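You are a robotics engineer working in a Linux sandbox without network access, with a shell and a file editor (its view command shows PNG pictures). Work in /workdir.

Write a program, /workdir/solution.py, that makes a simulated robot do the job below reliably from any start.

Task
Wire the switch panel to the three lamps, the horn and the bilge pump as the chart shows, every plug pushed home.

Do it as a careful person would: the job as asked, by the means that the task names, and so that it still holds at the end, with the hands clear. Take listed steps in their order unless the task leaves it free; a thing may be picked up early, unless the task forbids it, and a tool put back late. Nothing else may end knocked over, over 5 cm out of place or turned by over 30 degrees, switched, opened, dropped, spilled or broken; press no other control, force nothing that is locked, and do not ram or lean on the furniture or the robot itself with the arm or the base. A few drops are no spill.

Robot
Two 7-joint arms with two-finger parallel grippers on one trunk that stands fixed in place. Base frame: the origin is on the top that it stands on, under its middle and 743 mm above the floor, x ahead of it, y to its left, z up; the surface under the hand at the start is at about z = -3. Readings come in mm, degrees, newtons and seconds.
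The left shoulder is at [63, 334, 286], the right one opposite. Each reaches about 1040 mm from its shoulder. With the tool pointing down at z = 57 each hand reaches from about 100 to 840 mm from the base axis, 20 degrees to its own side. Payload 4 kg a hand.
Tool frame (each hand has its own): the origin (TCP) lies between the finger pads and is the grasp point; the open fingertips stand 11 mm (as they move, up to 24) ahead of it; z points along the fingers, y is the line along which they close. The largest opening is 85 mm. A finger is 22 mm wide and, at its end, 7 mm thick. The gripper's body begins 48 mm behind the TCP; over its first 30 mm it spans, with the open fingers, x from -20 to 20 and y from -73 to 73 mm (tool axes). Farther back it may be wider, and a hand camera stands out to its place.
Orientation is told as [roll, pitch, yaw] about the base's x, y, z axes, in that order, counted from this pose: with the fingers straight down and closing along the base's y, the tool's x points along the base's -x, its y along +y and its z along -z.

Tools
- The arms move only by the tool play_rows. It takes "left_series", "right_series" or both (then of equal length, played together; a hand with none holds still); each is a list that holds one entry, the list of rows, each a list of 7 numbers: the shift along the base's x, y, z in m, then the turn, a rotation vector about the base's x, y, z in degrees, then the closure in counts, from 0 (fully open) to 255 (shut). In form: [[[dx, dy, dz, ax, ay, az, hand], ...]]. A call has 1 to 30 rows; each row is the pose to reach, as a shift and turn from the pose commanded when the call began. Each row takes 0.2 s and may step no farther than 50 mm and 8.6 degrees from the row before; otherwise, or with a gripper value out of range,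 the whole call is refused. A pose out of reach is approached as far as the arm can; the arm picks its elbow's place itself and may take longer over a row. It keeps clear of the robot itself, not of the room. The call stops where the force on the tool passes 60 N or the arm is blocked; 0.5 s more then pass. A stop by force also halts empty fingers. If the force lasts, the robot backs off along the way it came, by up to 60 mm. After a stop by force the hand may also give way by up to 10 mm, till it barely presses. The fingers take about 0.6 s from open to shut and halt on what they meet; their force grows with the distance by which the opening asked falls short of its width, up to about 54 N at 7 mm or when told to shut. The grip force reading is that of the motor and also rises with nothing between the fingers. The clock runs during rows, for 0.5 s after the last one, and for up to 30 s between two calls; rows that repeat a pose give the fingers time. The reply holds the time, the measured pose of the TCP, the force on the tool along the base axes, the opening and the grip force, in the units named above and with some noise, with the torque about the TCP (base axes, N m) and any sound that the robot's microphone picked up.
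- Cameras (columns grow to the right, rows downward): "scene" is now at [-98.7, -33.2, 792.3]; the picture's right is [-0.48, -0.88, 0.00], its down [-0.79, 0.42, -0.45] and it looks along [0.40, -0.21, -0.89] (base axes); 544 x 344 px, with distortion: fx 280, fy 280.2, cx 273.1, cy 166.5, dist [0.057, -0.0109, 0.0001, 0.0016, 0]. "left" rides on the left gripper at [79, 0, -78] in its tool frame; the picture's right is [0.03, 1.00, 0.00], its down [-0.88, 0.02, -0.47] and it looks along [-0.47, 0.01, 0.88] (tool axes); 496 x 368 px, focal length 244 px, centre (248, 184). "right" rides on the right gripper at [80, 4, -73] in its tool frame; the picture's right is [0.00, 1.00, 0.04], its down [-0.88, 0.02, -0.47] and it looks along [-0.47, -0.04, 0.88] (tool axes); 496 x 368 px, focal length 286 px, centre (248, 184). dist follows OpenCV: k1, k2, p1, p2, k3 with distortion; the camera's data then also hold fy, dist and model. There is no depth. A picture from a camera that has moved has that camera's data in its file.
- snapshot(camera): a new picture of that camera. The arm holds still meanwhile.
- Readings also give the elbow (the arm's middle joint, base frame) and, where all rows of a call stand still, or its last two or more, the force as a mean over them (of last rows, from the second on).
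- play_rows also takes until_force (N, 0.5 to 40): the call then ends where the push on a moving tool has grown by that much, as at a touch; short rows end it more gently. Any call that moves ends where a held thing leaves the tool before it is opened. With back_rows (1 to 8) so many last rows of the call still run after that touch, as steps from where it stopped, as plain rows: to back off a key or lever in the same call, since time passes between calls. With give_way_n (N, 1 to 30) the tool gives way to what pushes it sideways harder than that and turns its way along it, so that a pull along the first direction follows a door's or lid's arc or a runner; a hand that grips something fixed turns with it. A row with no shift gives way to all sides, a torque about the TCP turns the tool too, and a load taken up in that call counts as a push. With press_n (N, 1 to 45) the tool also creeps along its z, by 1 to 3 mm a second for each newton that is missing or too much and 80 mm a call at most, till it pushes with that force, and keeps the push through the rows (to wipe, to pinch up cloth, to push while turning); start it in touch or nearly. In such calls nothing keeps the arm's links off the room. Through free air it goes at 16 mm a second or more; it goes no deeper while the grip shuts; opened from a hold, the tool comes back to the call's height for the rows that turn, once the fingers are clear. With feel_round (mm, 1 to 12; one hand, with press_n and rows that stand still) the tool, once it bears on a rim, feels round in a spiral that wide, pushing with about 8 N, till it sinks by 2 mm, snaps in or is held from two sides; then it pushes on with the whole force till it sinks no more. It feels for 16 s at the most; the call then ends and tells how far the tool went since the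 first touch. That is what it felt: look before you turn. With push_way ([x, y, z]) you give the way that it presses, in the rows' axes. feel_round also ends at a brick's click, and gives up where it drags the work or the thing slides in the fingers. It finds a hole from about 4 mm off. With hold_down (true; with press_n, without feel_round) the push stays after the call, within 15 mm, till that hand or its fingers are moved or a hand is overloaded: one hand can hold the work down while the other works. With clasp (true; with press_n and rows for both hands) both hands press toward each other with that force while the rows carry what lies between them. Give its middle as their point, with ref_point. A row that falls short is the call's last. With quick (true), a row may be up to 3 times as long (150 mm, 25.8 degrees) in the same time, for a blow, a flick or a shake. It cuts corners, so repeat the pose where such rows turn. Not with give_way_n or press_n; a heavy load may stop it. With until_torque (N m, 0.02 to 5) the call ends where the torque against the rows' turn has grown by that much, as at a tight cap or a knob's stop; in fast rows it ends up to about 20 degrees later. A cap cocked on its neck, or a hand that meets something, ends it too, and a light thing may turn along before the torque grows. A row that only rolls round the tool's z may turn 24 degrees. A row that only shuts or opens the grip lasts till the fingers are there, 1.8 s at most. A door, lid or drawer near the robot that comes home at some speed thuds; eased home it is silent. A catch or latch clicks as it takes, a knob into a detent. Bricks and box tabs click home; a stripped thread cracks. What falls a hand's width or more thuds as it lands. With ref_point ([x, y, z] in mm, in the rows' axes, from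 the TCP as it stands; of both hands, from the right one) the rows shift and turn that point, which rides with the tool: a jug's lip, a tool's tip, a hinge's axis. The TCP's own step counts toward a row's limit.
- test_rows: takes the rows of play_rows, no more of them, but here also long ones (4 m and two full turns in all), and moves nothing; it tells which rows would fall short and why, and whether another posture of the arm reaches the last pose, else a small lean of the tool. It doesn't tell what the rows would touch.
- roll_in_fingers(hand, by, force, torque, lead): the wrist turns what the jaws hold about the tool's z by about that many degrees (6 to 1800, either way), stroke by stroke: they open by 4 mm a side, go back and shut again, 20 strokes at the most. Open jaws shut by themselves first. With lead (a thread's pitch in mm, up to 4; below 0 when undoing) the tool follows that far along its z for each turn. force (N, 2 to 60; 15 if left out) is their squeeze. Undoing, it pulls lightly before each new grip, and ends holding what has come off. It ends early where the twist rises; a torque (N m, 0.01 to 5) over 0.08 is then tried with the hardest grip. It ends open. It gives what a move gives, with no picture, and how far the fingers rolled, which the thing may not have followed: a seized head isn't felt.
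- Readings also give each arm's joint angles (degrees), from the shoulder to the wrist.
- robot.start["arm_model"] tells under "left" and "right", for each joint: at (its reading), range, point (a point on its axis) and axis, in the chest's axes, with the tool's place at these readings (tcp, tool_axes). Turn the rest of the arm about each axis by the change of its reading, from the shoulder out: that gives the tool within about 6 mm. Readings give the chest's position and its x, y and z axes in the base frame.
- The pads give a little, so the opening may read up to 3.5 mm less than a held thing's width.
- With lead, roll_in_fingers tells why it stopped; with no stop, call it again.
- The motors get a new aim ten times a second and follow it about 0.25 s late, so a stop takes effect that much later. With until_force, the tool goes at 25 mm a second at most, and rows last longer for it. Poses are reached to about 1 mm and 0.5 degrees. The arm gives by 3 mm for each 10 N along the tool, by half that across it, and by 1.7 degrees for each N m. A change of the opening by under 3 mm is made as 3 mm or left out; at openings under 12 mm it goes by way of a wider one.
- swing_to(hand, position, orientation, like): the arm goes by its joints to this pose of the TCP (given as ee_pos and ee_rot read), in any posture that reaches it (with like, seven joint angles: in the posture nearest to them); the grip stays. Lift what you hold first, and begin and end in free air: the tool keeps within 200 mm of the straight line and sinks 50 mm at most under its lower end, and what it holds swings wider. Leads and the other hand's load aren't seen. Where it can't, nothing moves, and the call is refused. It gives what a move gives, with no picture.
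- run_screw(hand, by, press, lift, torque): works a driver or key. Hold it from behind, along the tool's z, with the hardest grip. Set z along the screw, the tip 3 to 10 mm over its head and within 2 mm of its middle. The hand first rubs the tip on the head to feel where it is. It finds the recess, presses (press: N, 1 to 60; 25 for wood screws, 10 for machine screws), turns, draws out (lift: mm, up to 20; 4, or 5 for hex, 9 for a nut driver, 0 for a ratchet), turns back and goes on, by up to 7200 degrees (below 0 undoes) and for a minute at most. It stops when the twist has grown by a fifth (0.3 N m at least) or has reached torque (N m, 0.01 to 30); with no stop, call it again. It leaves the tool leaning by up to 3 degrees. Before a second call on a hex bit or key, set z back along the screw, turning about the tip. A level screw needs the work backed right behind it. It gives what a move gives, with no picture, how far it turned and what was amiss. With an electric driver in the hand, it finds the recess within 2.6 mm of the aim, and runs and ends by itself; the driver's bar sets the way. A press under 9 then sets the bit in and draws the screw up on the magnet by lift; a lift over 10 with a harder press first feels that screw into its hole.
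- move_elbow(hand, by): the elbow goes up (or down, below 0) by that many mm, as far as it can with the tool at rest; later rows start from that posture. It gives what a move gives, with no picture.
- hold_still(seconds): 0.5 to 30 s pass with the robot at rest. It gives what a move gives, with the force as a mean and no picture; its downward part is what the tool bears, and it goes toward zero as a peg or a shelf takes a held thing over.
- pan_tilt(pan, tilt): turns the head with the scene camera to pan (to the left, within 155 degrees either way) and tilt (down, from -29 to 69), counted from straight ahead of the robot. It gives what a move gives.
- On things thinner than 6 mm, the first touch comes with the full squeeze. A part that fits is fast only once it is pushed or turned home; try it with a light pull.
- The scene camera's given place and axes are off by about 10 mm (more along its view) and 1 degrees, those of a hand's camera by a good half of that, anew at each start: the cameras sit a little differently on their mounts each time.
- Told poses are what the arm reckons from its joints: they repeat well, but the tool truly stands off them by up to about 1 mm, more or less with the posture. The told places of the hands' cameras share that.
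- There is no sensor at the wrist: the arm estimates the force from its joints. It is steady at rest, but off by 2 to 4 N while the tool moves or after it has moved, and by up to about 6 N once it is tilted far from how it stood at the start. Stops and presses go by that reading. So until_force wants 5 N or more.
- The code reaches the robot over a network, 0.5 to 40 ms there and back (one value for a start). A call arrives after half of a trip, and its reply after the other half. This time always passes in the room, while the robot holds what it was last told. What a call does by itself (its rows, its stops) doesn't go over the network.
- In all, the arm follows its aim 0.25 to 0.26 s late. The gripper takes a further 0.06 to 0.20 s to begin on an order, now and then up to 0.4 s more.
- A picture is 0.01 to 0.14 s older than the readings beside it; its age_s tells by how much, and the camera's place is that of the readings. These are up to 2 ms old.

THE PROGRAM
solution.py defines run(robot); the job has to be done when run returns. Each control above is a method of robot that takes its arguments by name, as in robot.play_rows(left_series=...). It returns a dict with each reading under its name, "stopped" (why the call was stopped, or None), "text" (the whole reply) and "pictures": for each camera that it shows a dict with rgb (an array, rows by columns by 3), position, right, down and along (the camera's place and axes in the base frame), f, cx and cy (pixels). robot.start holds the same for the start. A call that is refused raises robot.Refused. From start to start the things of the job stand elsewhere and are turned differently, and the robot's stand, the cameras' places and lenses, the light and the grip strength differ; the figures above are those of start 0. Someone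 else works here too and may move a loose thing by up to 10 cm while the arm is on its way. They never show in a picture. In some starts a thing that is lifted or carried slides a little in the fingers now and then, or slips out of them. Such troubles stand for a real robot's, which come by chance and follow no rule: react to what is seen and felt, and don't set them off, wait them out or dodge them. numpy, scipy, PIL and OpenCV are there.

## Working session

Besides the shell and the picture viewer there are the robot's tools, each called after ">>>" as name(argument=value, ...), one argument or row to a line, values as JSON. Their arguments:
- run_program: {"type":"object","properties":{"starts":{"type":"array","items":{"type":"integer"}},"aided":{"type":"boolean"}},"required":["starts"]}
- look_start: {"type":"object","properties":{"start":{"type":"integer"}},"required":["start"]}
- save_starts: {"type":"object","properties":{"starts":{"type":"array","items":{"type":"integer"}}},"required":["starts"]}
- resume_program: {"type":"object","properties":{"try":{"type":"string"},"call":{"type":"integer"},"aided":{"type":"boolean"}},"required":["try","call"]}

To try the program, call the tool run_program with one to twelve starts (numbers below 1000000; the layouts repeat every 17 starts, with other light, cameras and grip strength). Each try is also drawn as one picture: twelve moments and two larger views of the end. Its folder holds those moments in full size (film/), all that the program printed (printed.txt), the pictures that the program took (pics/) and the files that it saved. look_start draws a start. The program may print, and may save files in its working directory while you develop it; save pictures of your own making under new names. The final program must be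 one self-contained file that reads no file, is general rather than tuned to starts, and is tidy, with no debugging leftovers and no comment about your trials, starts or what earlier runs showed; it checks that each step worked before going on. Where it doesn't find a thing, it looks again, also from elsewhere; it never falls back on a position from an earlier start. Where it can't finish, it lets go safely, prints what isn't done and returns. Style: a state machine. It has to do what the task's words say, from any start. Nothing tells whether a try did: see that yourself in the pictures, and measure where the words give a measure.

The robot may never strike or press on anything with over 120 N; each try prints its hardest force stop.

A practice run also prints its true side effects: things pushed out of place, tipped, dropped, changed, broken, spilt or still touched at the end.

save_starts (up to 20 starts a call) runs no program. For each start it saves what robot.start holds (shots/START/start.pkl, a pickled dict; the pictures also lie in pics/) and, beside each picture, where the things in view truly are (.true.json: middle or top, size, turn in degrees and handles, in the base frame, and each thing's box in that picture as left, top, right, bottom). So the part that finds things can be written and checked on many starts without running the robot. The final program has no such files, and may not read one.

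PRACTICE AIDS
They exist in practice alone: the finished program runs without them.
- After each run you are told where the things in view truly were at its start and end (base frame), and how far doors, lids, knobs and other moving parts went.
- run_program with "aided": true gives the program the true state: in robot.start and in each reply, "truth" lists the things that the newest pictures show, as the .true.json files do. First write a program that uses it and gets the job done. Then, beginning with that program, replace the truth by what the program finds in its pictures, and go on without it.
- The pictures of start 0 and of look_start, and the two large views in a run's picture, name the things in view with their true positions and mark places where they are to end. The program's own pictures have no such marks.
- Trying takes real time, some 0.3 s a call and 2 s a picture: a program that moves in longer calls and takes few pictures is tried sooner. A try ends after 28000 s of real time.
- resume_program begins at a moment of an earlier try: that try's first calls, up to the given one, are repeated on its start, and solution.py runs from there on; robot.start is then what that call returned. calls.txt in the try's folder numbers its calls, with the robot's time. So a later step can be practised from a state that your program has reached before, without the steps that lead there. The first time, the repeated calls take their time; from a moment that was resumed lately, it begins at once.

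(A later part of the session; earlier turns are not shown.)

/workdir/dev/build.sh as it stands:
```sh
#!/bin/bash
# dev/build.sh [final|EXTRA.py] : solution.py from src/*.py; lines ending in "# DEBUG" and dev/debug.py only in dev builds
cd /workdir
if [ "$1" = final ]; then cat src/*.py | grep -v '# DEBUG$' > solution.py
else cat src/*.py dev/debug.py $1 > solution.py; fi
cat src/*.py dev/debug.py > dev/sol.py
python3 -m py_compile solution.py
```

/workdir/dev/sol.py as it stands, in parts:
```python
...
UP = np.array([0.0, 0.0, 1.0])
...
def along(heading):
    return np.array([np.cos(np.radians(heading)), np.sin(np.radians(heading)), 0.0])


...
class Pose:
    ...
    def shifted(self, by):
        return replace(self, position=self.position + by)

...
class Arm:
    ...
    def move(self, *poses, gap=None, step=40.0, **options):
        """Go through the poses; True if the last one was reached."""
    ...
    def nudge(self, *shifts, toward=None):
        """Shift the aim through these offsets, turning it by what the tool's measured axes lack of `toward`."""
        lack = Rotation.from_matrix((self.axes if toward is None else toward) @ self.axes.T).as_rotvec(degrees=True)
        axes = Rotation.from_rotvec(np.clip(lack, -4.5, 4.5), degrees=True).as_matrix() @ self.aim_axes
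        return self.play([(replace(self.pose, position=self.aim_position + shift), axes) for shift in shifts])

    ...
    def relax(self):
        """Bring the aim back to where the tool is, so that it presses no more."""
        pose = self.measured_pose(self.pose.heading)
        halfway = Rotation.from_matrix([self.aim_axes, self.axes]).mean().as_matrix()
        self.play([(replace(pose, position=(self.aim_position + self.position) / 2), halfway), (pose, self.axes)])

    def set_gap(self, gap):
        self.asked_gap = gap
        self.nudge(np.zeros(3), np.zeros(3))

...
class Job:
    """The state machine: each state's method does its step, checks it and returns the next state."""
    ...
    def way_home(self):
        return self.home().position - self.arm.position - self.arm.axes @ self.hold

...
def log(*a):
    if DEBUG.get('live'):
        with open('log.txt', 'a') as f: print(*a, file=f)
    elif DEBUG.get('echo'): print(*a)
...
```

```bash
cd /workdir; mkdir -p old/v6 && cp src/*.py old/v6/; for d in runs/024_*; do echo $d; grep -h "TROUBLE\| wiring\| board\|stand out" $d/log.txt | cut -c1-230; grep -h " sockets" $d/log.txt | tr -d ' ,' | sed 's/sockets//' | tr '\n' ' '; echo; done
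```

```text
runs/024_start5102
 board [492.4 -42.6  -9. ] -83.43391160699262 1.0031166427043179 0.038545869298049006 {'left': array([10.8, -0.3, -8.5, -0.1, -0.3, -0.5]), 'right': array([0., 0., 0., 0., 0., 0.])}
 wiring {'red': (0, 5), 'yellow': (1, 6), 'white': (2, 7), 'brown': (3, 8), 'green': (4, 9)} [0.93, 0.92, 0.91, 0.97, 0.97, 0.94, 0.9, 0.95, 0.98, 0.98]
 wiring {'red': (0, 5), 'yellow': (1, 6), 'white': (2, 7), 'brown': (3, 8), 'green': (4, 9)} [0.89, 0.94, 0.93, 0.95, 0.94, 0.93, 0.93, 0.96, 0.98, 0.98]
[01234] [01234] [0123] [12348] [012347] [012347] [567] [3489] 
runs/024_start5131
 board [444.2 -51.6  -6.8] -84.23284835445787 1.0372300868157192 0.043972019129297976 {'left': array([ 0.1, -3. ,  1.8,  0.3,  0.6,  0.4]), 'right': array([0., 0., 0., 0., 0., 0.])}
 wiring {'red': (0, 5), 'yellow': (1, 6), 'white': (2, 7), 'brown': (3, 8), 'green': (4, 9)} [0.95, 0.91, 0.84, 0.92, 0.91, 0.94, 0.96, 0.94, 0.97, 0.97]
 wiring {'red': (0, 5), 'yellow': (1, 6), 'white': (2, 7), 'brown': (3, 8), 'green': (4, 9)} [0.92, 0.93, 0.91, 0.92, 0.92, 0.92, 0.97, 0.94, 0.97, 0.95]
[01234] [12347] [01234] [123489] [012367] [0123478] [0567] [3489] 
runs/024_start5140
 board [ 375.  -187.    -8.6] -11.367421271875186 1.0394431327480345 0.050179255478638586 {'left': array([-6.9, -2.6, 11.2, -0.5, -0.3,  0.1]), 'right': array([-2.1, -0.1, 13.6, -0.1, -0.2,  0.1])}
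 wiring {'red': (0, 5), 'yellow': (1, 6), 'white': (2, 7), 'brown': (3, 8), 'green': (4, 9)} [0.91, 0.97, 0.92, 0.96, 0.97, 0.98, 0.97, 0.95, 0.98, 0.98]
 wiring {'red': (0, 5), 'yellow': (1, 6), 'white': (2, 7), 'brown': (3, 8), 'green': (4, 9)} [0.98, 0.95, 0.94, 0.95, 0.97, 0.99, 0.95, 0.96, 0.97, 0.98]
TROUBLE the cord holds the plug back
[01234] [1234] [01234] [12348] [01234] [012348] [3489] [01234] [01234] [0123] [12348] [012347] [012347] [567] 
runs/024_start5159
 board [405.5  11.4  -1.5] -4.623374174164786 1.0050971263404231 0.06790789678123929 {'left': array([-1.4, -2.3,  4. ,  0.5,  0.3, -0.2]), 'right': array([ 7.9,  1.3, -7.7,  0.2, -0.2,  0.1])}
 wiring {'red': (0, 5), 'yellow': (1, 6), 'white': (2, 7), 'brown': (3, 8), 'green': (4, 9)} [0.96, 0.95, 0.93, 0.95, 0.98, 0.99, 0.98, 0.95, 0.98, 0.98]
 wiring {'red': (0, 5), 'yellow': (1, 6), 'white': (2, 7), 'brown': (3, 8), 'green': (4, 9)} [0.98, 0.95, 0.96, 0.96, 0.97, 0.97, 0.97, 0.94, 0.98, 0.98]
[01234] [01234] [01234] [012348] [012347] [0123478] [3489] [01234] [01234] [01234] [12348] [01237] [012347] [567] 
runs/024_start5172
 board [487.4 -12.4  -7. ] -75.50928663427742 0.9812256872127282 0.039858399580063306 {'left': array([-2.3,  1.9,  7.8,  0.2,  0.4, -0.3]), 'right': array([0., 0., 0., 0., 0., 0.])}
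 wiring {'red': (0, 5), 'yellow': (1, 6), 'white': (2, 7), 'brown': (3, 8), 'green': (4, 9)} [0.93, 0.96, 0.94, 0.94, 0.92, 0.96, 0.96, 0.95, 0.96, 0.97]
 wiring {'red': (0, 5), 'yellow': (1, 6), 'white': (2, 7), 'brown': (3, 8), 'green': (4, 9)} [0.95, 0.95, 0.91, 0.95, 0.95, 0.97, 0.98, 0.94, 0.96, 0.97]
[01234] [01234] [01238] [12348] [0123467] [012347] [567] [3489] 
runs/024_start5196
 board [407.4  32.1  -7. ] -3.361970490775327 0.9848191966601777 0.056558371520678545 {'left': array([ 5.8,  0.8,  3.4, -0.1,  0. ,  0.8]), 'right': array([  1.9,   1.2, -16.1,  -0.2,   0.4,   0.1])}
 wiring {'red': (0, 5), 'yellow': (1, 6), 'white': (2, 7), 'brown': (3, 8), 'green': (4, 9)} [0.87, 0.88, 0.83, 0.89, 0.89, 0.89, 0.96, 0.95, 0.97, 0.96]
 wiring {'red': (0, 5), 'yellow': (1, 6), 'white': (2, 7), 'brown': (3, 8), 'green': (4, 9)} [0.9, 0.89, 0.84, 0.88, 0.89, 0.97, 0.95, 0.92, 0.94, 0.92]
[01234] [1234] [01234] [012348] [01237] [0123478] [3489] [0123478] [01234] [01234] [012348] [01237] [0123478] [0567] 
```

View /workdir/runs/024_start5140/film.png

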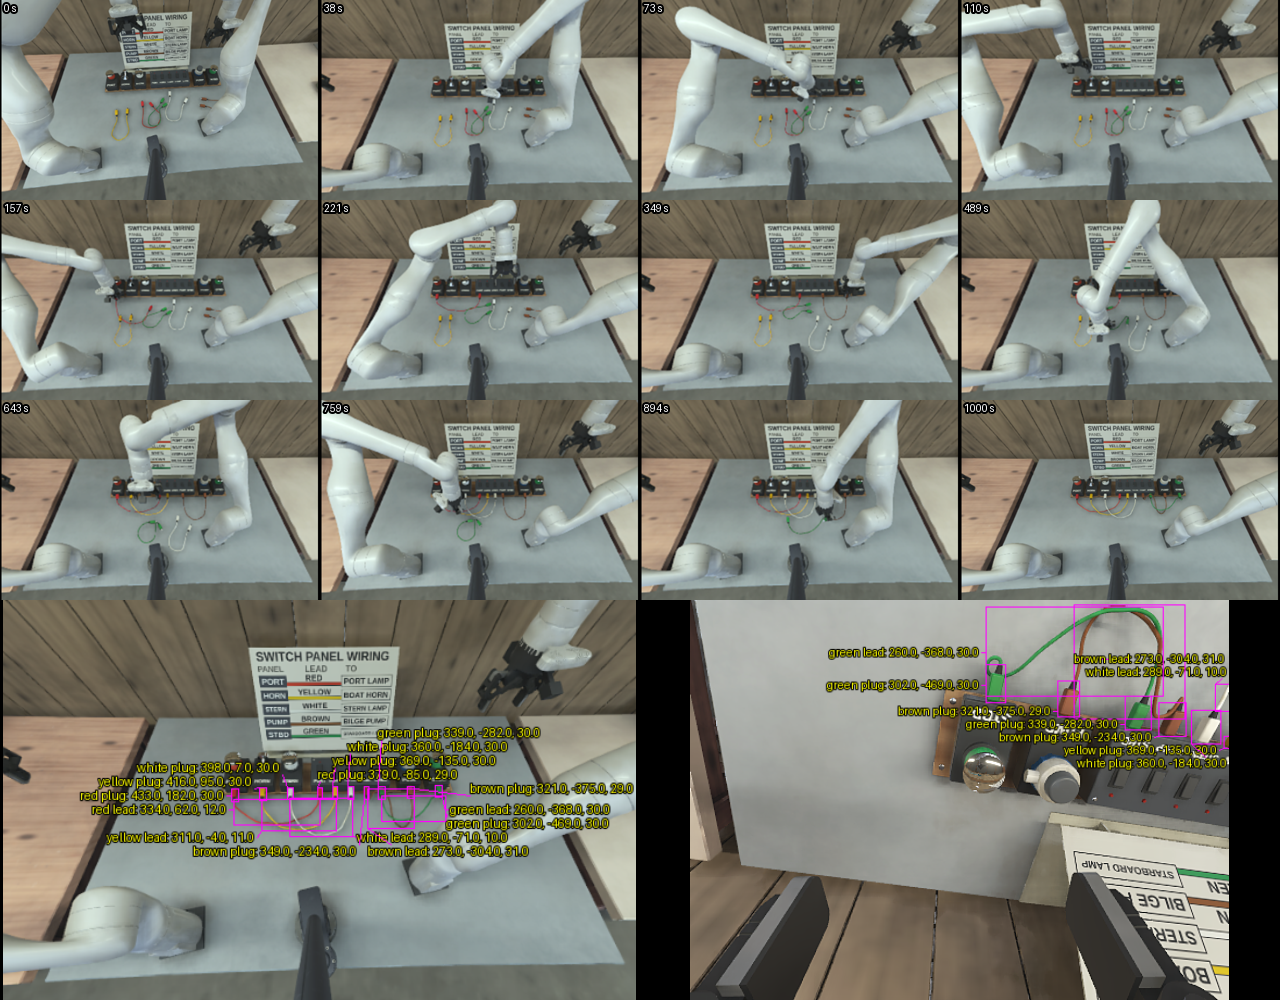

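```bash
cd /workdir && cat > dev/inject.py <<'EOF'

_N = {'release': 0, 'carry': 0}
_release, _carry = Job.release, Job.carry
def _rel(self):
    _N['release'] += 1
    if _N['release'] == 2:
        for k in range(14):
            self.arm.nudge(-1.5 * along(self.board.heading))
            if 'pop' in self.rig.sounds: break
        log(' INJECT pop', k, self.rig.sounds, self.way_home() @ along(self.board.heading))
        self.arm.relax()
        want = self.way_home() @ along(self.board.heading) - 6
        if want > 1: self.arm.nudge(want * along(self.board.heading)); self.arm.relax()
        log(' INJECT left at', self.rig.sounds, self.way_home() @ along(self.board.heading))
    return _release(self)
def _car(self):
    _N['carry'] += 1
    if _N['carry'] == 5:
        self.arm.move(self.arm.pose.shifted(50 * UP + 20 * along(self.board.heading)))
        self.arm.set_gap(30); self.arm.set_gap(0); log(' INJECT drop', self.arm.gap)
    if _N['carry'] == 7:
        self.hold = self.hold + (4, 0, -3); log(' INJECT slide a')
    if _N['carry'] == 9:
        self.hold = self.hold + (-4, 0, -6); log(' INJECT slide b')
    return _carry(self)
Job.release, Job.carry = _rel, _car
EOF
dev/build.sh dev/inject.py && echo ok
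```

```text
ok
```

>>> run_program(
  starts=[5196,5102,5159],
  aided=true,
)

```text
start 5196: the program ran to its end; ended at 1085 s after 642 calls; force stops 0; side effects: none; picture: runs/025_start5196/film.png
truly, at the start (base frame, mm): red lead middle [204.0, 127.0, -4.0]; red plug middle [243.0, 216.0, 1.0], turned -43.0 degrees; red plug middle [282.0, 200.0, 1.0], turned -22.0 degrees; yellow lead middle [250.0, 368.0, -4.0]; yellow plug middle [345.0, 368.0, 1.0], turned -115.0 degrees; yellow plug middle [348.0, 312.0, 1.0], turned -103.0 degrees; white lead middle [196.0, -59.0, -2.0]; white plug middle [289.0, -14.0, 1.0], turned -91.0 degrees; white plug middle [307.0, -98.0, 1.0], turned -92.0 degrees; brown lead middle [124.0, -206.0, -4.0]; brown plug middle [212.0, -172.0, 1.0], turned -85.0 degrees; brown plug middle [233.0, -197.0, 1.0], turned -76.0 degrees; green lead middle [255.0, 19.0, -4.0]; green plug middle [377.0, -4.0, 1.0], turned -110.0 degrees; green plug middle [303.0, -69.0, 1.0], turned -124.0 degrees; wiring chart middle [647.0, 36.0, 143.0], turned -91.0 degrees
truly, at the end (base frame, mm): red lead middle [338.0, 272.0, 16.0]; red plug middle [415.0, 407.0, 30.0], turned -93.0 degrees; red plug middle [398.0, 128.0, 30.0], turned -94.0 degrees; yellow lead middle [318.0, 205.0, 16.0]; yellow plug middle [410.0, 317.0, 30.0], turned -93.0 degrees; yellow plug middle [395.0, 81.0, 29.0], turned -97.0 degrees; white lead middle [307.0, 137.0, 11.0]; white plug middle [404.0, 227.0, 29.0], turned -92.0 degrees; white plug middle [392.0, 34.0, 29.0], turned -96.0 degrees; brown lead middle [289.0, -82.0, 11.0]; brown plug middle [390.0, -14.0, 30.0], turned -93.0 degrees; brown plug middle [381.0, -162.0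, 30.0], turned -94.0 degrees; green lead middle [290.0, -153.0, 11.0]; green plug middle [387.0, -61.0, 29.0], turned -93.0 degrees; green plug middle [376.0, -256.0, 30.0], turned -94.0 degrees
All five leads are wired.

start 5102: the program ran to its end; ended at 973 s after 605 calls; force stops 0; side effects: none; picture: runs/025_start5102/film.png
truly, at the start (base frame, mm): red lead middle [727.0, 117.0, -6.0]; red plug middle [719.0, 10.0, -2.0], turned 148.0 degrees; red plug middle [680.0, 39.0, -2.0], turned 139.0 degrees; yellow lead middle [825.0, 286.0, -6.0]; yellow plug middle [825.0, 171.0, -2.0], turned 167.0 degrees; yellow plug middle [739.0, 218.0, -2.0], turned 144.0 degrees; white lead middle [294.0, 75.0, -6.0]; white plug middle [396.0, 68.0, -2.0], turned -109.0 degrees; white plug middle [360.0, -28.0, -2.0], turned -127.0 degrees; brown lead middle [179.0, 121.0, -6.0]; brown plug middle [228.0, 22.0, -2.0], turned -165.0 degrees; brown plug middle [142.0, 17.0, -2.0], turned 177.0 degrees; green lead middle [517.0, 134.0, -6.0]; green plug middle [626.0, 71.0, -2.0], turned -134.0 degrees; green plug middle [491.0, 16.0, -2.0], turned -177.0 degrees; wiring chart middle [577.0, -254.0, 132.0], turned -170.0 degrees
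truly, at the end (base frame, mm): red lead middle [715.0, 69.0, 14.0]; red plug middle [863.0, 16.0, 27.0], turned -172.0 degrees; red plug middle [587.0, -16.0, 27.0], turned -174.0 degrees; yellow lead middle [646.0, 75.0, 14.0]; yellow plug middle [774.0, 5.0, 28.0], turned -173.0 degrees; yellow plug middle [539.0, -22.0, 27.0], turned -174.0 degrees; white lead middle [581.0, 76.0, 9.0]; white plug middle [684.0, -5.0, 27.0], turned -171.0 degrees; white plug middle [491.0, -27.0, 28.0], turned -175.0 degrees; brown lead middle [360.0, 56.0, 9.0]; brown plug middle [443.0, -33.0, 27.0], turned -173.0 degrees; brown plug middle [297.0, -49.0, 27.0], turned -174.0 degrees; green lead middle [291.0, 32.0, 21.0]; green plug middle [203.0, -59.0, 27.0], turned -176.0 degrees; green plug middle [395.0, -38.0, 29.0], turned -173.0 degrees; wiring chart middle [577.0, -254.0, 132.0], turned -170.0 degrees
All five leads are wired.

start 5159: the program ran to its end; ended at 1493 s after 891 calls; force stops 0; side effects: none; picture: runs/025_start5159/film.png
truly, at the start (base frame, mm): red lead middle [238.0, 159.0, 2.0]; red plug middle [344.0, 177.0, 6.0], turned -95.0 degrees; red plug middle [332.0, 136.0, 6.0], turned -75.0 degrees; yellow lead middle [284.0, 330.0, 2.0]; yellow plug middle [378.0, 381.0, 6.0], turned -83.0 degrees; yellow plug middle [393.0, 283.0, 6.0], turned -101.0 degrees; white lead middle [134.0, -112.0, 2.0]; white plug middle [221.0, -54.0, 6.0], turned -79.0 degrees; white plug middle [246.0, -124.0, 6.0], turned -80.0 degrees; brown lead middle [234.0, -293.0, 2.0]; brown plug middle [278.0, -188.0, 6.0], turned -25.0 degrees; brown plug middle [341.0, -269.0, 6.0], turned -56.0 degrees; green lead middle [298.0,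 27.0, 2.0]; green plug middle [372.0, -1.0, 6.0], turned -105.0 degrees; green plug middle [370.0, -67.0, 6.0], turned -100.0 degrees; wiring chart middle [651.0, 68.0, 144.0], turned -94.0 degrees
truly, at the end (base frame, mm): red lead middle [342.0, 252.0, 16.0]; red plug middle [420.0, 385.0, 36.0], turned -92.0 degrees; red plug middle [398.0, 110.0, 36.0], turned -98.0 degrees; yellow lead middle [322.0, 184.0, 15.0]; yellow plug middle [413.0, 296.0, 35.0], turned -94.0 degrees; yellow plug middle [394.0, 61.0, 36.0], turned -95.0 degrees; white lead middle [316.0, 118.0, 32.0]; white plug middle [390.0, 13.0, 36.0], turned -98.0 degrees; white plug middle [406.0, 206.0, 36.0], turned -94.0 degrees; brown lead middle [284.0, -98.0, 16.0]; brown plug middle [387.0, -36.0, 35.0], turned -94.0 degrees; brown plug middle [374.0, -182.0, 35.0], turned -95.0 degrees; green lead middle [291.0, -155.0, 20.0]; green plug middle [382.0, -84.0, 36.0], turned -93.0 degrees; green plug middle [367.0, -277.0, 35.0], turned -95.0 degrees
All five leads are wired.
```

```bash
cd /workdir; for d in runs/025_*; do echo $d; grep -h "TROUBLE\|INJECT\|stand out\|MOVE\| hole\|felt" $d/log.txt | cut -c1-150; done
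```

```text
runs/025_start5102
 MOVE 3.9 l g(-98,146,8 h41 p0 L0.89) w15 a-4 g29 r0 p0 c0.7 -> g(-206,148,8 h45 p0 L0.00)
 MOVE 0.7 l r(-60,196,8 h-46 p0 L0.88) w15 a-4 g29 r0 p0 c0.7 -> 0
 hole [-0.6  0.4  0.1]
 MOVE -4.0 l r(-60,199,8 h23 p0 L0.86) w15 a-4 g29 r0 p0 c0.7 -> 5
 hole [-1.   0.4  0. ]
 INJECT pop 10 snappop 19.770295721501732
 INJECT left at snappop 8.408671327868907
 MOVE -3.6 l r(-43,292,8 h17 p0 L0.87) w15 a-5 g29 r8 p-10 c1.3 -> 5
 hole [-1.   0.6  0.1]
 MOVE 3.9 l g(-100,28,8 h7 p0 L0.88) w15 a-4 g29 r0 p0 c0.6 -> g(-206,28,8 h0 p0 L0.00)
 MOVE 0.6 l w(-122,-83,8 h64 p0 L0.89) w15 a-4 g29 r0 p0 c0.6 -> 7
 hole [-1.7  0.3 -0.2]
 MOVE -5.4 l w(-158,5,8 h-53 p0 L0.91) w15 a-4 g29 r0 p0 c0.6 -> 2
 INJECT drop 0.0
TROUBLE the white lead slipped out of the fingers
 MOVE -4.7 l w(-133,12,8 h-68 p2 L0.89) w15 a-0 g25 r0 p6 c1.3 -> 2
 hole [ 0.6  0.6 -0.9]
 MOVE 0.5 l b(-94,-255,8 h8 p0 L0.81) w15 a-4 g29 r0 p0 c0.5 -> 3
 INJECT slide a
 hole [-5.7  0.1  2.5]
 MOVE -5.5 l b(-120,-220,8 h-64 p0 L0.86) w15 a-4 g29 r0 p0 c0.5 -> 8
 hole [-1.5  0.3 -0.1]
 MOVE 0.6 l g(-191,100,8 h26 p0 L0.88) w15 a-4 g29 r0 p0 c0.6 -> 9
 INJECT slide b
TROUBLE the green plug did not snap home
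 MOVE 0.6 l g(-195,-9,8 h-30 p0 L0.90) w15 a-4 g29 r0 p0 c0.6 -> 9
 hole [-2.   0.2 -0.3]
 MOVE -5.5 l g(-135,-206,10 h101 p0 L0.89) w15 a-4 g29 r0 p0 c0.5 -> 4
 hole [0.4 0.1 0.1]
 MOVE 0.7 l y(-232,275,8 h-43 p0 L0.89) w15 a-4 g29 r0 p0 c0.7 -> 1
 hole [-1.   0.6 -0.2]
 MOVE -4.6 l y(-155,220,8 h80 p0 L0.86) w15 a-4 g29 r0 p0 c0.7 -> 6
 hole [-0.6  0.3 -0.1]
runs/025_start5159
 MOVE 4.2 l y(-58,366,8 h14 p0 L0.85) w15 a-4 g29 r0 p0 c0.5 -> y(-134,436,8 h15 p0 L0.00)
 MOVE 3.6 r y(-104,325,8 h-4 p0 L0.84) w15 a-4 g29 r4 p0 c1.0 -> y(-174,268,8 h0 p0 L0.00)
 MOVE 0.6 l r(-74,160,8 h1 p0 L0.80) w15 a-4 g29 r0 p0 c0.6 -> 5
 hole [-0.4  0.  -0.3]
 MOVE -5.5 l r(-94,211,8 h-38 p0 L0.86) w15 a-4 g29 r0 p0 c0.5 -> 0
 hole [-1.3 -0.  -0.1]
 INJECT pop 4 snappop 8.565155355158026
 INJECT left at snappop 6.789107291141122
 stand out {0: np.float64(4.5), 5: np.float64(1.0)}
 MOVE -11.4 l r(-20,99,38 h-8 p-4 L0.78) w15 a-4 g29 r0 p-4 c0.6 -> 0
TROUBLE the red plug did not snap home
 MOVE -5.3 l r(-66,416,8 h52 p0 L0.71) w15 a-4 g25 r0 p0 c0.7 -> 0
TROUBLE the red plug did not snap home
 MOVE -4.8 l r(-91,399,8 h93 p0 L0.60) w15 a-4 g29 r0 p0 c1.2 -> 0
 INJECT drop 0.0
TROUBLE the red lead slipped out of the fingers
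 MOVE -4.2 l r(-95,390,8 h125 p0 L0.59) w15 a-4 g29 r0 p0 c1.8 -> 0
 hole [8.3 0.1 1.9]
 MOVE 0.7 r y(-150,275,8 h-9 p0 L0.76) w15 a-4 g29 r0 p0 c0.7 -> 1
 INJECT slide a
 hole [-5.9 -0.2  2.9]
 MOVE -5.2 r y(-144,224,8 h71 p0 L0.85) w15 a-4 g29 r0 p0 c0.7 -> 6
 hole [-0.7  0.1 -0. ]
 MOVE 3.4 r g(-33,-16,8 h-9 p0 L0.83) w15 a-4 g29 r0 p0 c0.6 -> g(-206,12,8 h-15 p0 L0.00)
 MOVE 4.2 r g(-161,-4,8 h20 p0 L0.80) w15 a2 g29 r0 p0 c1.0 -> g(-222,-52,8 h15 p0 L0.00)
 MOVE 0.6 r w(-179,-80,8 h17 p0 L0.76) w15 a-4 g27 r0 p0 c0.6 -> 7
 INJECT slide b
TROUBLE the white plug did not snap home
 MOVE 0.7 r b(-112,-210,8 h69 p0 L0.88) w15 a-4 g29 r0 p5 c0.7 -> 3
 hole [-1.5 -0.4  0.3]
 MOVE -5.5 r b(-76,-201,8 h-47 p0 L0.81) w15 a-4 g29 r0 p0 c0.5 -> 8
 hole [-2.4 -0.5 -0.6]
 MOVE 0.6 r g(-159,57,8 h50 p0 L0.79) w15 a-4 g29 r0 p0 c0.6 -> 9
 hole [-1.9 -0.5 -0.6]
 MOVE -5.2 r g(-157,-51,9 h100 p3 L0.87) w15 a-4 g27 r0 p3 c0.8 -> 4
 hole [-1.1 -0.4  0.3]
 MOVE 5.2 l w(-253,-146,3 h-24 p0 L0.00) w7 a0 g21 r0 p0 c0.6 -> w(-308,-171,3 h-24 p0 L0.00)
 MOVE 5.5 l w(-232,-165,8 h27 p0 L0.82) w15 a0 g25 r0 p0 c5.5 -> 7
 hole [-1.   0.5 -0.6]
 MOVE -1.8 l w(-135,115,11 h-104 p4 L0.85) w15 a-4 g29 r0 p4 c4.2 -> 2
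 hole [-0.4  0.1  1.1]
runs/025_start5196
 MOVE 4.2 r y(-77,276,8 h-9 p0 L0.81) w15 a-4 g29 r0 p0 c0.7 -> y(-174,276,8 h-15 p0 L0.00)
 MOVE 3.3 l y(-105,328,8 h-17 p0 L0.79) w15 a-4 g29 r0 p0 c0.5 -> y(-134,436,8 h-15 p0 L0.00)
 MOVE 1.0 l r(-176,173,8 h52 p0 L0.87) w15 a-4 g29 r8 p0 c1.0 -> 5
 hole [-0.7  0.4  0.1]
 MOVE -5.5 l r(-107,205,8 h-48 p0 L0.83) w15 a-4 g29 r0 p0 c0.5 -> 0
 hole [-1.1  0.1  0.2]
 INJECT pop 4 snappop 9.414384841118117
 INJECT left at snappop 8.000922550112236
 MOVE -4.6 l r(-26,141,7 h-35 p0 L0.82) w15 a-12 g29 r4 p-5 c1.4 -> 0
 hole [-1.1  0.4  0.2]
 MOVE 0.6 l w(-117,-53,8 h2 p0 L0.93) w15 a-4 g29 r0 p0 c0.6 -> 7
 hole [-0.9  0.   0.3]
 MOVE -4.8 l w(-143,-59,8 h-83 p0 L0.93) w15 a-4 g27 r0 p0 c1.2 -> 2
 INJECT drop 0.0
TROUBLE the white lead slipped out of the fingers
 MOVE -5.4 l w(-112,-27,8 h-75 p0 L0.94) w15 a-4 g29 r0 p0 c0.6 -> 2
 hole [-1.2  0.1  0.4]
 MOVE 0.7 r y(-173,285,8 h-44 p0 L0.81) w15 a-4 g29 r0 p0 c0.7 -> 1
 INJECT slide a
 way left felt {}
 hole [-6.  -0.1  3.1]
 MOVE -5.1 r y(-142,251,8 h78 p0 L0.83) w15 a-4 g29 r0 p0 c0.7 -> 6
 hole [-1.2  0.1  0.3]
 MOVE 4.2 r g(-98,-94,8 h-56 p0 L0.86) w15 a-4 g29 r0 p0 c0.5 -> g(-222,-92,8 h-45 p0 L0.00)
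 MOVE 4.0 r g(-98,-30,8 h-27 p0 L0.84) w15 a-4 g29 r0 p0 c0.6 -> g(-222,-20,8 h-30 p0 L0.00)
 MOVE 1.1 l b(-185,-215,8 h7 p0 L0.87) w15 a-4 g25 r0 p0 c1.1 -> 3
 INJECT slide b
TROUBLE the brown plug did not snap home
 MOVE 0.6 l g(-228,-92,8 h-31 p0 L0.86) w15 a-4 g29 r0 p0 c0.6 -> 9
 hole [-2.   0.2 -0. ]
 MOVE -5.4 l g(-176,-68,8 h65 p0 L0.87) w15 a-4 g29 r0 p0 c0.6 -> 4
 hole [-1.6 -0.1  0.2]
 MOVE 1.0 l b(-194,-185,8 h-1 p0 L0.84) w15 a-4 g25 r0 p0 c1.0 -> 3
 hole [-2.1  0.2  0.4]
 MOVE -3.9 r b(-165,-210,8 h-76 p0 L0.85) w15 a-4 g27 r-4 p0 c2.1 -> 8
 hole [-2.1 -0.4  0.1]
```

```bash
cd /workdir && cat dev/mv.py | head -20; python3 dev/mv.py runs/025_start5159 5 2>&1 | cut -c1-200 | head -70; grep " fit\| held" runs/025_start5159/log.txt | sed -n 7,16p
```

```text
import sys,re
# dev/mv.py RUN N [FROMSTATE] : compact calls of the N-th move
t=open(f'runs/{sys.argv[1]}/log.txt').read().split(' MOVE')[int(sys.argv[2])]
if len(sys.argv)>3: t=t[t.index(sys.argv[3]):]
t=t.split('SURVEY')[0] if len(sys.argv)<5 else t
t=re.sub(r"play_ | q [-\d,]+ sw -?\d+|[\[\]',]","",t) if len(sys.argv)<5 else re.sub(r"play_ |[\[\]']","",t)
print(re.sub(' +',' ',t))
Traceback (most recent call last):
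  File "/workdir/dev/mv.py", line 3, in <module>
    t=open(f'runs/{sys.argv[1]}/log.txt').read().split(' MOVE')[int(sys.argv[2])]
      ~~~~^^^^^^^^^^^^^^^^^^^^^^^^^^^^^^^
FileNotFoundError: [Errno 2] No such file or directory: 'runs/runs/025_start5159/log.txt'
 fit r(-21,99,38 h-8 p-1 L0.82) true-est [-0.1  0.4 -0.8] yaw 0 tilt 90
 fit r(-63,419,8 h42 p0 L0.80) true-est [-5.4  0.4  6.9] yaw 1 tilt 71
 held [-5.6  0.  19.4] seen dx 0.8 L0.65 true-est [-7.8 -0.6  5. ] yaw 1 tilt 72
 fit r(-93,399,11 h93 p7 L0.69) true-est [-2.  -0.5  5.2] yaw -30 tilt 67
 fit r(-96,392,12 h109 p6 L0.64) true-est [-5.4  0.3  4.9] yaw -18 tilt 61
 held [-6.7  0.  21.9] seen dx 4.2 L0.56 true-est [-6.4 -0.3  5.7] yaw -16 tilt 67
 fit y(-149,275,8 h-9 p0 L0.86) true-est [ 1.3 -0.7 -0.1] yaw 1 tilt 90
 held [-1.3  0.  16.5] seen dx 1.5 L0.80 true-est [ 4.4 -0.  -2. ] yaw 1 tilt 90
 fit y(-144,224,8 h71 p0 L0.88) true-est [ 0.9 -0.6 -0.1] yaw 0 tilt 90
 held [-5.   0.  18.6] seen dx 0.5 L0.83 true-est [-1.  -0.1  0.6] yaw -0 tilt 90
```

```bash
cd /workdir && cat dev/crop.py
```

```text
import sys; sys.path.insert(0,'dev')
from sol import *
# dev/crop.py RUN:TAG:INDEX ... -> view/sv.png: 2x crops about the fingers
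I=[];C={}
for a in sys.argv[1:]:
    r,tag,i=a.split(':');C[r]=C.get(r) or kept('runs/'+r);v=[k for k in C[r] if k['tag']==tag][int(i)]['view']
    x,y=v.project(v.tcp+v.tool[:,2]*(19 if tag=='held' else 77));h=60
    I.append(cv2.resize(cv2.getRectSubPix(v.rgb,(2*h,2*h),(float(x),float(y)))[::-1,::-1],None,fx=2,fy=2,interpolation=cv2.INTER_CUBIC))
n=min(len(I),6);I+=[0*I[0]]*(-len(I)%n)
cv2.imwrite('view/sv.png',np.vstack([np.hstack(I[j:j+n]) for j in range(0,len(I),n)])[...,::-1])
```

```bash
cd /workdir && python3 dev/mv.py 025_start5159 5 2>&1 | cut -c1-160 | head -90; python3 dev/crop.py 025_start5159:close:4 025_start5159:close:5 025_start5159:close:6 025_start5159:close:7 025_start5159:held:2 025_start5159:held:3
```

```text
 -11.4 l r(-209938 h-8 p-4 L0.78) w15 a-4 g29 r0 p-4 c0.6 -> 0
GRASP
 #203 t349.2 l 368.5 82.5 130.6 0.1 -2.6 -12.1 F 0.2 1.1 0.7 g 30.1 
 #204 t350.1 l 384.5 112.8 113.1 0.0 -3.7 -12.7 F 0.7 2.2 0.9 g 30.1 
 fit r(-219938 h-8 p-1 L0.82) true-est -0.1 0.4 -0.8 yaw 0 tilt 90
 #206 t350.9 l 387.1 112.3 105.2 0.0 -0.7 -13.2 F 0.1 1.8 1.6 g 30.1 
 #207 t353.6 l 387.7 112.8 55.4 0.0 -0.7 -13.2 F 0.9 2.1 0.8 g 30.1 until_force 
 #208 t355.0 l 387.7 113.9 55.0 0.2 -0.7 -13.0 F 0.9 4.8 0.7 g 15.1 
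CARRY
PUSH
 #209 t355.9 l 389.2 113.5 55.2 -0.1 -0.5 -13.0 F -5.0 5.0 3.2 g 15.1 
 #210 t356.8 l 389.6 113.5 55.5 -0.2 0.0 -13.2 F -13.1 5.6 3.2 g 15.1 
 #211 t357.7 l 390.2 113.4 55.3 0.0 -0.4 -13.1 F -20.3 6.5 4.1 g 15.1 
 #212 t358.6 l 390.3 113.3 55.5 0.1 -0.1 -13.0 F -26.7 7.6 4.0 g 15.1 
 #213 t359.5 l 390.4 113.3 55.5 0.0 -0.1 -13.1 F -33.4 8.5 3.8 g 15.7 
 #214 t360.4 l 390.6 113.0 55.6 -0.2 0.2 -12.4 F -33.6 7.8 4.4 g 15.7 
 #215 t361.4 l 390.5 113.0 55.4 -0.1 -0.3 -12.4 F -33.5 6.9 2.8 g 15.7 
 #216 t362.4 l 390.6 113.0 55.5 -0.1 -0.1 -12.4 F -33.8 8.1 3.3 g 15.7 
 #217 t363.3 l 390.6 113.0 55.5 -0.2 0.0 -12.4 F -33.0 9.2 2.2 g 15.7 
 #218 t364.7 l 390.6 113.0 55.6 -0.4 0.0 -12.3 F -1.5 2.4 1.5 g 15.7 stopped in row 2 (left hand): the arm was blocked; the commanded pose is now the measured o
 #219 t366.3 l 390.7 113.0 55.6 -0.4 0.0 -12.4 F -0.6 -0.2 1.3 g 15.7 
 way left 2.6 
 #220 t367.6 l 389.1 113.3 53.9 -0.2 -4.8 -12.5 F 2.7 -2.3 3.3 g 15.7 
 #221 t368.6 l 388.9 113.3 53.8 -0.1 -5.4 -12.7 F -6.6 1.1 6.9 g 15.7 
 #222 t369.5 l 388.9 113.2 53.8 0.1 -5.4 -12.8 F -16.4 3.7 4.8 g 15.7 
 #223 t370.4 l 388.9 113.2 53.8 0.2 -5.4 -12.8 F -23.3 5.2 7.1 g 15.7 
 #224 t371.3 l 389.0 113.2 53.8 0.1 -5.4 -13.2 F -30.9 7.1 4.6 g 15.7 
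 #225 t372.2 l 389.0 113.3 53.9 0.0 -5.2 -13.1 F -34.9 6.6 6.0 g 15.7 
 #226 t373.2 l 389.1 113.3 54.0 -0.1 -5.0 -12.9 F -34.1 7.8 5.5 g 15.7 
 #227 t374.1 l 389.2 113.3 54.0 -0.3 -5.0 -12.7 F -35.3 7.8 4.2 g 15.7 
 #228 t375.1 l 389.1 113.2 53.9 -0.1 -5.1 -12.6 F -35.1 8.4 3.2 g 15.7 
 #229 t376.0 l 389.2 113.2 53.9 -0.2 -5.1 -12.5 F -35.7 6.5 1.8 g 15.7 
 #230 t377.4 l 389.1 113.0 54.0 -0.1 -5.0 -12.3 F 1.2 0.1 1.1 g 15.7 stopped in row 2 (left hand): the arm was blocked; the commanded pose is now the measured o
 #231 t378.3 l 389.2 113.0 54.0 -0.1 -4.9 -12.3 F 1.0 0.4 1.0 g 15.7 
 way left 2.5 
 #232 t379.6 l 387.5 113.7 53.2 -0.2 -9.7 -12.4 F 1.3 1.2 7.2 g 15.7 
 #233 t380.5 l 387.2 113.7 53.1 0.0 -10.5 -12.6 F -7.8 2.0 5.0 g 15.7 
 #234 t381.4 l 387.2 113.6 53.1 0.2 -10.5 -12.9 F -16.1 4.4 4.9 g 15.7 
 #235 t382.4 l 387.3 113.7 53.1 0.2 -10.4 -13.1 F -23.8 5.7 6.5 g 15.7 
 #236 t383.3 l 387.3 113.8 53.2 0.0 -10.4 -13.1 F -31.7 6.4 4.6 g 15.7 
 #237 t384.2 l 387.4 113.8 53.2 -0.2 -10.3 -13.2 F -37.4 7.9 7.4 g 15.7 
 #238 t385.1 l 387.5 113.8 53.3 -0.2 -10.1 -13.0 F -38.2 7.7 4.3 g 15.7 
 #239 t386.0 l 387.5 113.8 53.3 -0.2 -10.1 -12.8 F -38.9 6.5 6.0 g 15.7 
 #240 t386.9 l 387.5 113.8 53.3 -0.2 -10.1 -12.7 F -38.5 6.7 5.3 g 15.7 
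 #241 t387.8 l 387.5 113.7 53.3 -0.1 -10.1 -12.6 F -38.7 6.4 4.5 g 15.7 
 #242 t388.8 l 387.5 113.7 53.3 0.1 -10.2 -12.6 F -38.4 6.7 4.1 g 15.1 
 #243 t390.2 l 387.6 113.5 53.3 0.0 -10.1 -12.5 F 1.3 0.4 0.9 g 15.7 stopped in row 2 (left hand): the arm was blocked; the commanded pose is now the measured o
 #244 t391.1 l 387.6 113.5 53.3 0.0 -10.1 -12.5 F 1.5 0.4 0.7 g 15.7 
 way left 2.6 
 #245 t392.4 l 392.1 112.6 56.8 0.1 3.5 -12.7 F -1.5 0.9 -4.3 g 15.7 
 #246 t393.3 l 392.5 112.5 56.9 0.1 4.7 -12.7 F -10.4 4.7 0.1 g 15.7 
 #247 t394.2 l 392.6 112.5 56.9 0.0 5.0 -12.9 F -17.8 6.2 2.4 g 15.7 
 #248 t395.1 l 392.7 112.4 57.0 0.0 5.1 -13.0 F -24.7 6.1 4.4 g 15.7 
 #249 t396.0 l 392.6 112.4 56.9 0.0 5.0 -13.0 F -32.5 7.1 4.7 g 15.7 
 #250 t396.9 l 392.6 112.5 56.9 -0.1 5.0 -13.1 F -35.4 8.4 3.4 g 15.7 
 #251 t397.9 l 392.6 112.4 56.9 0.0 4.9 -12.9 F -35.7 10.2 3.9 g 15.7 
 #252 t398.8 l 392.6 112.5 56.9 -0.1 4.9 -12.9 F -35.6 9.5 1.3 g 15.7 
 #253 t399.7 l 392.7 112.5 56.9 -0.3 4.9 -12.8 F -36.7 10.3 1.7 g 15.7 
 #254 t400.6 l 392.6 112.5 56.8 -0.2 4.8 -12.6 F -36.2 10.8 1.8 g 15.7 
 #255 t402.0 l 392.6 112.4 56.8 -0.2 4.8 -12.4 F -0.8 1.3 0.7 g 15.7 stopped in row 2 (left hand): the arm was blocked; the commanded pose is now the measured o
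 #256 t402.9 l 392.6 112.4 56.8 -0.2 4.8 -12.5 F -0.6 1.5 0.7 g 15.7 
 way left 2.3 
TROUBLE the red plug did not snap home
RECOVER
LAY_DOWN
 #257 t405.3 l 363.5 114.5 56.8 -0.1 4.8 -12.7 F 0.8 2.0 0.3 g 15.7 until_force 
 #258 t408.0 l 364.5 114.8 83.0 -0.1 4.8 -12.6 F 0.7 2.4 0.6 g 15.1 until_force 
 #259 t414.6 l 350.2 188.7 82.9 0.0 3.8 -14.2 F 0.9 1.7 1.0 g 15.1 until_force 
 #260 t421.1 l 336.4 262.3 83.0 -0.1 2.7 -15.7 F 1.0 1.0 0.8 g 15.1 until_force 
 #261 t427.6 l 323.3 335.9 82.7 0.1 1.7 -17.1 F -0.2 0.2 -0.1 g 15.1 until_force 
 #262 t434.1 l 310.1 409.6 82.9 0.2 0.7 -18.6 F 0.6 1.9 0.9 g 15.1 until_force 
 #263 t438.6 l 302.1 459.1 82.9 0.1 0.3 -19.6 F 0.5 0.8 0.8 g 15.1 until_force 
 #264 t443.7 l 301.4 459.1 27.2 -0.2 -0.3 -19.6 F 0.9 1.4 1.3 g 15.1 until_force 
 #265 t444.8 l 301.4 459.1 27.2 -0.2 -0.3 -19.6 F 0.8 1.4 1.5 g 23.9 
 #266 t447.7 l 300.6 459.0 85.3 -0.1 -0.2 -19.6 F -0.2 2.5 0.0 g 23.9 until_force 
```

View /workdir/view/sv.png

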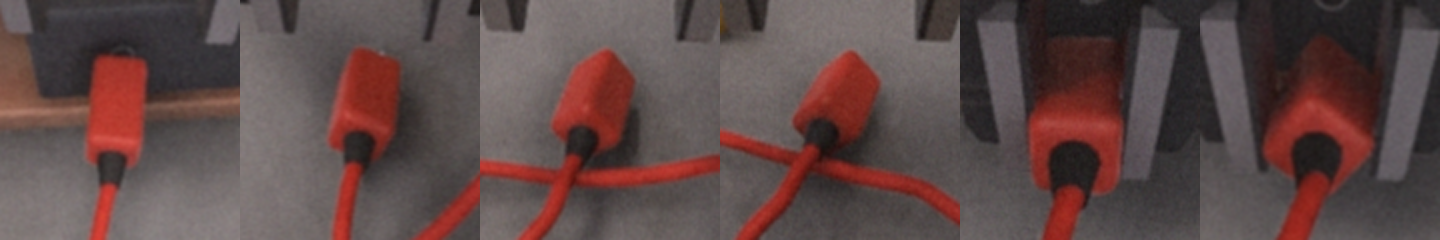

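```bash
cd /workdir && cat > dev/forces.py <<'EOF'
import glob,re,numpy as np,sys
for d in sorted(glob.glob('runs/02[1-9]_*')):
    try: t=open(d+'/log.txt').read()
    except: continue
    out=[]
    for seg in t.split('\nPUSH\n')[1:]:
        seg=re.split(r'\n(?:RELEASE|TROUBLE)',seg)[0]
        F=[]
        for l in seg.split('\n'):
            m=re.search(r'F \[([^\]]*)\]',l)
            if m: F.append(np.linalg.norm([float(x) for x in m.group(1).split(',')][:2]))
            if 'snap' in l: break
        out.append(f"{max(F[:-1] or [0]):.0f}/{F[-1]:.0f}"+('' if 'snap' in seg else '!')+('*' if len(F)>8 else ''))
    print(d[5:],*out)
EOF
python3 dev/forces.py
```

```text
021_start170 26/31 27/31 23/26 23/24 22/23 32/32* 22/25 26/26 23/25 23/25
021_start171 0/9 0/9 0/8 28/31 0/8 0/6 8/10 0/5 0/2 8/12
021_start172 20/22 25/25 22/23 17/18 22/22 26/26 22/25 33/29* 22/27 24/24
021_start173 16/17 19/19 18/19 42/2!* 16/16 18/18 17/17 19/18 16/15
021_start175 0/2 11/12 7/13 8/12 10/15 41/1* 8/13 0/8 13/14 0/9
021_start181 0/11 0/7 0/2 0/6 0/7 0/1 0/6 0/6 0/1 35/1*
021_start182 12/13 12/13 9/13 8/10 10/10 11/15 11/11 17/20 14/13 11/13
021_start183 26/31 26/28 29/30 25/27 23/24 22/25 24/26 30/29* 32/31
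021_start185 19/21 21/26 20/24 20/19 17/19 21/23 18/22 20/21 20/20 21/20
021_start186 12/10 9/10 8/8 20/22 8/11 0/8 13/13 17/16 13/12 8/10 6/12
022_start190 23/27 24/27 29/29 24/28 22/25 31/33 30/33 25/32 24/27 25/28
022_start198 25/27 27/29 26/32 21/25 29/30 26/27 30/32 25/25 22/25 23/26
022_start199 7/10 11/14 12/18 10/11 13/19 11/16 10/12 8/12 11/17 10/15
022_start200 9/10 0/6 7/13 0/7 10/12 10/10 9/10 6/13 0/9 0/5
023_start170008 21/26 22/26 17/19 24/28 28/28 20/23 17/22 17/19 32/28* 20/24
023_start17014 23/27 20/20 20/19 29/1!* 27/29 43/32* 22/29 20/24 22/25 25/29 18/21
023_start1705 0/7 0/8 22/28 10/12 8/13 9/10 9/11 0/6 11/14 0/7
023_start34000 20/20 29/31 22/26 20/22 16/18 23/24 19/21 16/16 15/16 25/29
023_start340006 0/6 0/8 0/1 0/1 0/1 45/10* 0/9 0/8 0/5 0/2
023_start51001 25/27 31/35 22/28 27/28 29/34 25/30 24/29 24/27 23/26 27/28
023_start510010 11/15 14/20 13/18 45/2!* 12/10 14/13 15/17 15/20 7/13 12/13 12/16
023_start680002 6/11 9/12 10/8 29/2 8/12 8/12 0/6 9/10 0/5 0/2
023_start6807 11/11 13/13 5/11 11/10 17/18 15/15 14/12 13/14 15/15 14/15
023_start850004 24/26 18/19 18/20 32/33 19/24 17/17 14/16 18/18 17/18 18/18
023_start85009 11/13 15/21 10/10 14/13 16/17 40/2!* 11/12 15/18 15/19 10/13 14/20
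023_start935016 15/19 9/11 0/6 34/10* 0/8 9/13 5/7 8/11 8/9 10/11
024_start5102 13/13 17/18 10/8 38/23* 13/16 8/13 11/12 12/13 15/14 8/10
024_start5131 9/10 32/6* 10/15 9/14 6/11 8/10 0/10 0/3 10/10 37/14*
024_start5140 9/7 12/12 25/21 20/18 16/16 18/20 15/16 24/22 14/17 16/16
024_start5159 0/2 35/6* 10/13 0/2 0/2 36/3* 0/2 0/1 5/12 0/2
024_start5172 16/17 15/18 19/18 20/18 15/17 14/18 15/20 16/19 11/13 13/15
024_start5196 5/10 0/6 10/10 11/11 11/12 10/9 6/8 7/8 6/7 9/9
025_start5102 13/17 18/22 17/17 8/9 30/25* 13/15 8/10 46/1!* 10/12 32/20* 15/16 8/12
025_start5159 0/3 0/6 39/2!* 37/3!* 32/18* 0/9 3/5 30/1!* 0/3 0/3 0/6 0/8 0/9 35/12*
025_start5196 8/8 12/10 0/6 12/10 0/7 32/3 11/8 36/1!* 11/12 0/6 0/8 10/12
```

```bash
cd /workdir && cat > dev/plateau.py <<'EOF'
import glob,re,numpy as np,sys
for d in sorted(glob.glob('runs/0[12][0-9]_*')):
    try: t=open(d+'/log.txt').read()
    except: continue
    for mv in t.split(' MOVE')[1:]:
        if '\nPUSH\n' not in mv: continue
        seg=re.split(r'\n(?:RELEASE|TROUBLE)',mv.split('\nPUSH\n')[1])[0]
        L=seg.split('\n')
        for i,l in enumerate(L):
            if 'blocked' in l and i>0:
                m=re.search(r'F \[([^\]]*)\].* q (\S+) sw (\S+)',L[i-1])
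                if m:
                    F=[float(x) for x in m.group(1).split(',')]
                    print(d[5:],mv.split('\n')[0].split()[1],mv.split('\n')[0].split()[-1],'F %.0f z %.0f'%(np.linalg.norm(F[:2]),F[2]),m.group(2),m.group(3),re.findall(r'way left (\S+)',seg),'snap' in seg)
                break
EOF
python3 dev/plateau.py
```

```text
014_start10 r 6 F 27 z 1 39,67,-55,61,-123,-73,-92 51 ['10.3'] False
014_start10 r 7 F 30 z 0 25,64,-57,77,-126,-67,-91 50 ['3.3', '3.1', '3.6'] False
014_start4 l 5 F 29 z 1 10,80,-59,30,-100,-69,33 60 ['8.6'] False
014_start4 l 5 F 28 z 1 10,81,-64,30,-96,-71,32 65 ['3.8', '1.6'] True
014_start4 l 2 F 32 z 2 3,73,-76,85,-108,-79,-10 70 ['3.5', '0.0'] True
015_start0 l 1 F 36 z 2 24,58,-51,84,-131,-61,-88 43 ['1.3', '-0.4'] True
015_start0 l 6 F 37 z 1 -7,46,-54,118,-124,-45,-83 37 ['8.3', 'felt', '2.9', '0.4'] True
015_start0 l 7 F 36 z -1 1,57,-64,107,-118,-58,-93 50 ['1.4', '-0.1'] True
015_start10 l 6 F 35 z 2 -24,58,-72,118,-113,-61,-80 56 ['3.8', '-0.3'] True
015_start6 r 4 F 34 z 1 -39,64,-80,130,-111,-66,-94 65 ['3.0', '0.6'] True
016_start3 r 1 F 39 z 1 8,52,-55,106,-125,-52,-87 41 ['1.2'] True
016_start7 r 4 F 33 z 0 -12,61,-72,113,-111,-64,-101 59 ['11.2', 'felt', '3.4'] True
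016_start7 l 0 F 31 z 5 0,61,-68,107,-102,-61,-87 56 ['-1.1', '-0.7', '-0.1', '-0.3'] False
016_start7 r 0 F 33 z 3 19,57,-49,85,-127,-59,-96 41 ['-0.6', '-1.0', '-0.5', '-0.0'] False
017_start15 l 4 F 34 z 1 17,58,-53,86,-129,-61,-82 44 ['-2.2', '-5.0'] True
017_start4 l 0 F 29 z 0 2,76,-77,70,-106,-83,5 73 ['3.7', '3.8', '4.1', '0.2'] True
017_start4 l 2 F 31 z 2 3,75,-80,85,-105,-82,-11 74 ['3.6', '0.0'] True
021_start170 l 0 F 32 z -2 15,60,-61,93,-122,-63,-94 51 ['5.5', '1.9'] True
021_start172 l 4 F 33 z 1 10,74,-81,94,-104,-80,-18 74 ['3.8', '0.0'] True
021_start173 r 4 F 40 z 1 -18,56,-65,113,-122,-59,-74 51 ['-3.2', '-4.5', '-4.3', '-1.8'] False
021_start175 r 4 F 41 z 2 -8,53,-59,109,-122,-53,-65 45 ['9.6', 'felt', '1.6'] True
021_start181 r 0 F 34 z -0 30,59,-47,77,-134,-62,-87 40 ['1.0'] True
021_start183 r 7 F 28 z -0 23,64,-63,85,-121,-68,-93 54 ['2.7', '-0.6'] True
023_start170008 l 9 F 29 z 1 46,78,-70,42,-113,-85,-81 68 ['4.8', '4.8', '4.8', '1.1'] True
023_start17014 l 0 F 29 z 0 11,67,-58,70,-123,-72,15 53 ['11.9', 'felt', '11.7'] False
023_start17014 l 8 F 43 z 2 23,63,-73,108,-112,-68,-38 60 ['3.5', '0.2'] True
023_start510010 r 4 F 38 z 0 -13,48,-58,118,-122,-48,-83 40 ['3.7', '4.0', '4.0', '3.5'] False
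023_start680002 l 2 F 29 z 0 13,63,-56,79,-125,-66,6 49 ['0.4'] True
023_start85009 r 2 F 39 z 2 14,51,-45,97,-135,-52,-78 35 ['-6.3', '-6.4', '-6.2', '-5.2'] False
023_start935016 l 4 F 33 z 1 31,61,-53,79,-129,-64,-84 46 ['3.3', '0.8'] True
024_start5102 l 2 F 38 z 0 61,54,42,82,-39,58,-107 -32 ['1.2', '-0.5'] True
024_start5131 l 0 F 28 z 2 14,63,-49,70,-132,-67,18 44 ['8.1', 'felt', '2.7', '0.6', '-0.5'] True
024_start5131 l 4 F 33 z 2 16,61,-67,99,-116,-66,-20 55 ['0.4', '-0.8', '-3.3'] True
024_start5159 l 0 F 35 z 3 -6,55,-66,112,-118,-58,-86 50 ['2.6', '1.1'] True
024_start5159 r 2 F 36 z 1 13,55,-56,98,-126,-57,-95 45 ['0.1'] True
025_start5102 l 2 F 30 z -0 18,63,-51,73,-129,-71,9 45 ['2.9', '-0.6'] True
025_start5102 l 9 F 42 z 1 35,51,-54,113,-121,-48,-39 40 ['5.9', '6.6'] False
025_start5102 l 4 F 32 z 2 10,75,-82,94,-104,-82,-18 75 ['2.4', '-0.4'] True
025_start5159 l 0 F 34 z 2 -5,52,-61,114,-119,-53,-76 46 ['2.6', '2.5', '2.6', '2.3'] False
025_start5159 l 0 F 34 z 2 -8,59,-69,111,-115,-62,-87 55 ['-3.1', '-3.6', '-5.3', '-6.1'] False
025_start5159 l 0 F 29 z 2 -10,67,-81,111,-109,-74,-92 69 ['-2.1', '-2.3', '-3.0', '-8.3'] True
025_start5159 r 7 F 29 z 0 36,72,-63,58,-119,-77,-92 60 ['5.7', '6.1', '6.2', '5.1'] False
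025_start5159 l 2 F 35 z 0 7,58,-64,101,-120,-61,-89 51 ['3.1', '0.4'] True
025_start5196 r 1 F 32 z 5 21,61,-57,87,-124,-63,-96 49 ['14.5', 'felt', '6.0'] True
025_start5196 l 3 F 36 z 1 14,57,-57,99,-123,-57,-90 46 ['6.4', '6.9'] False
```

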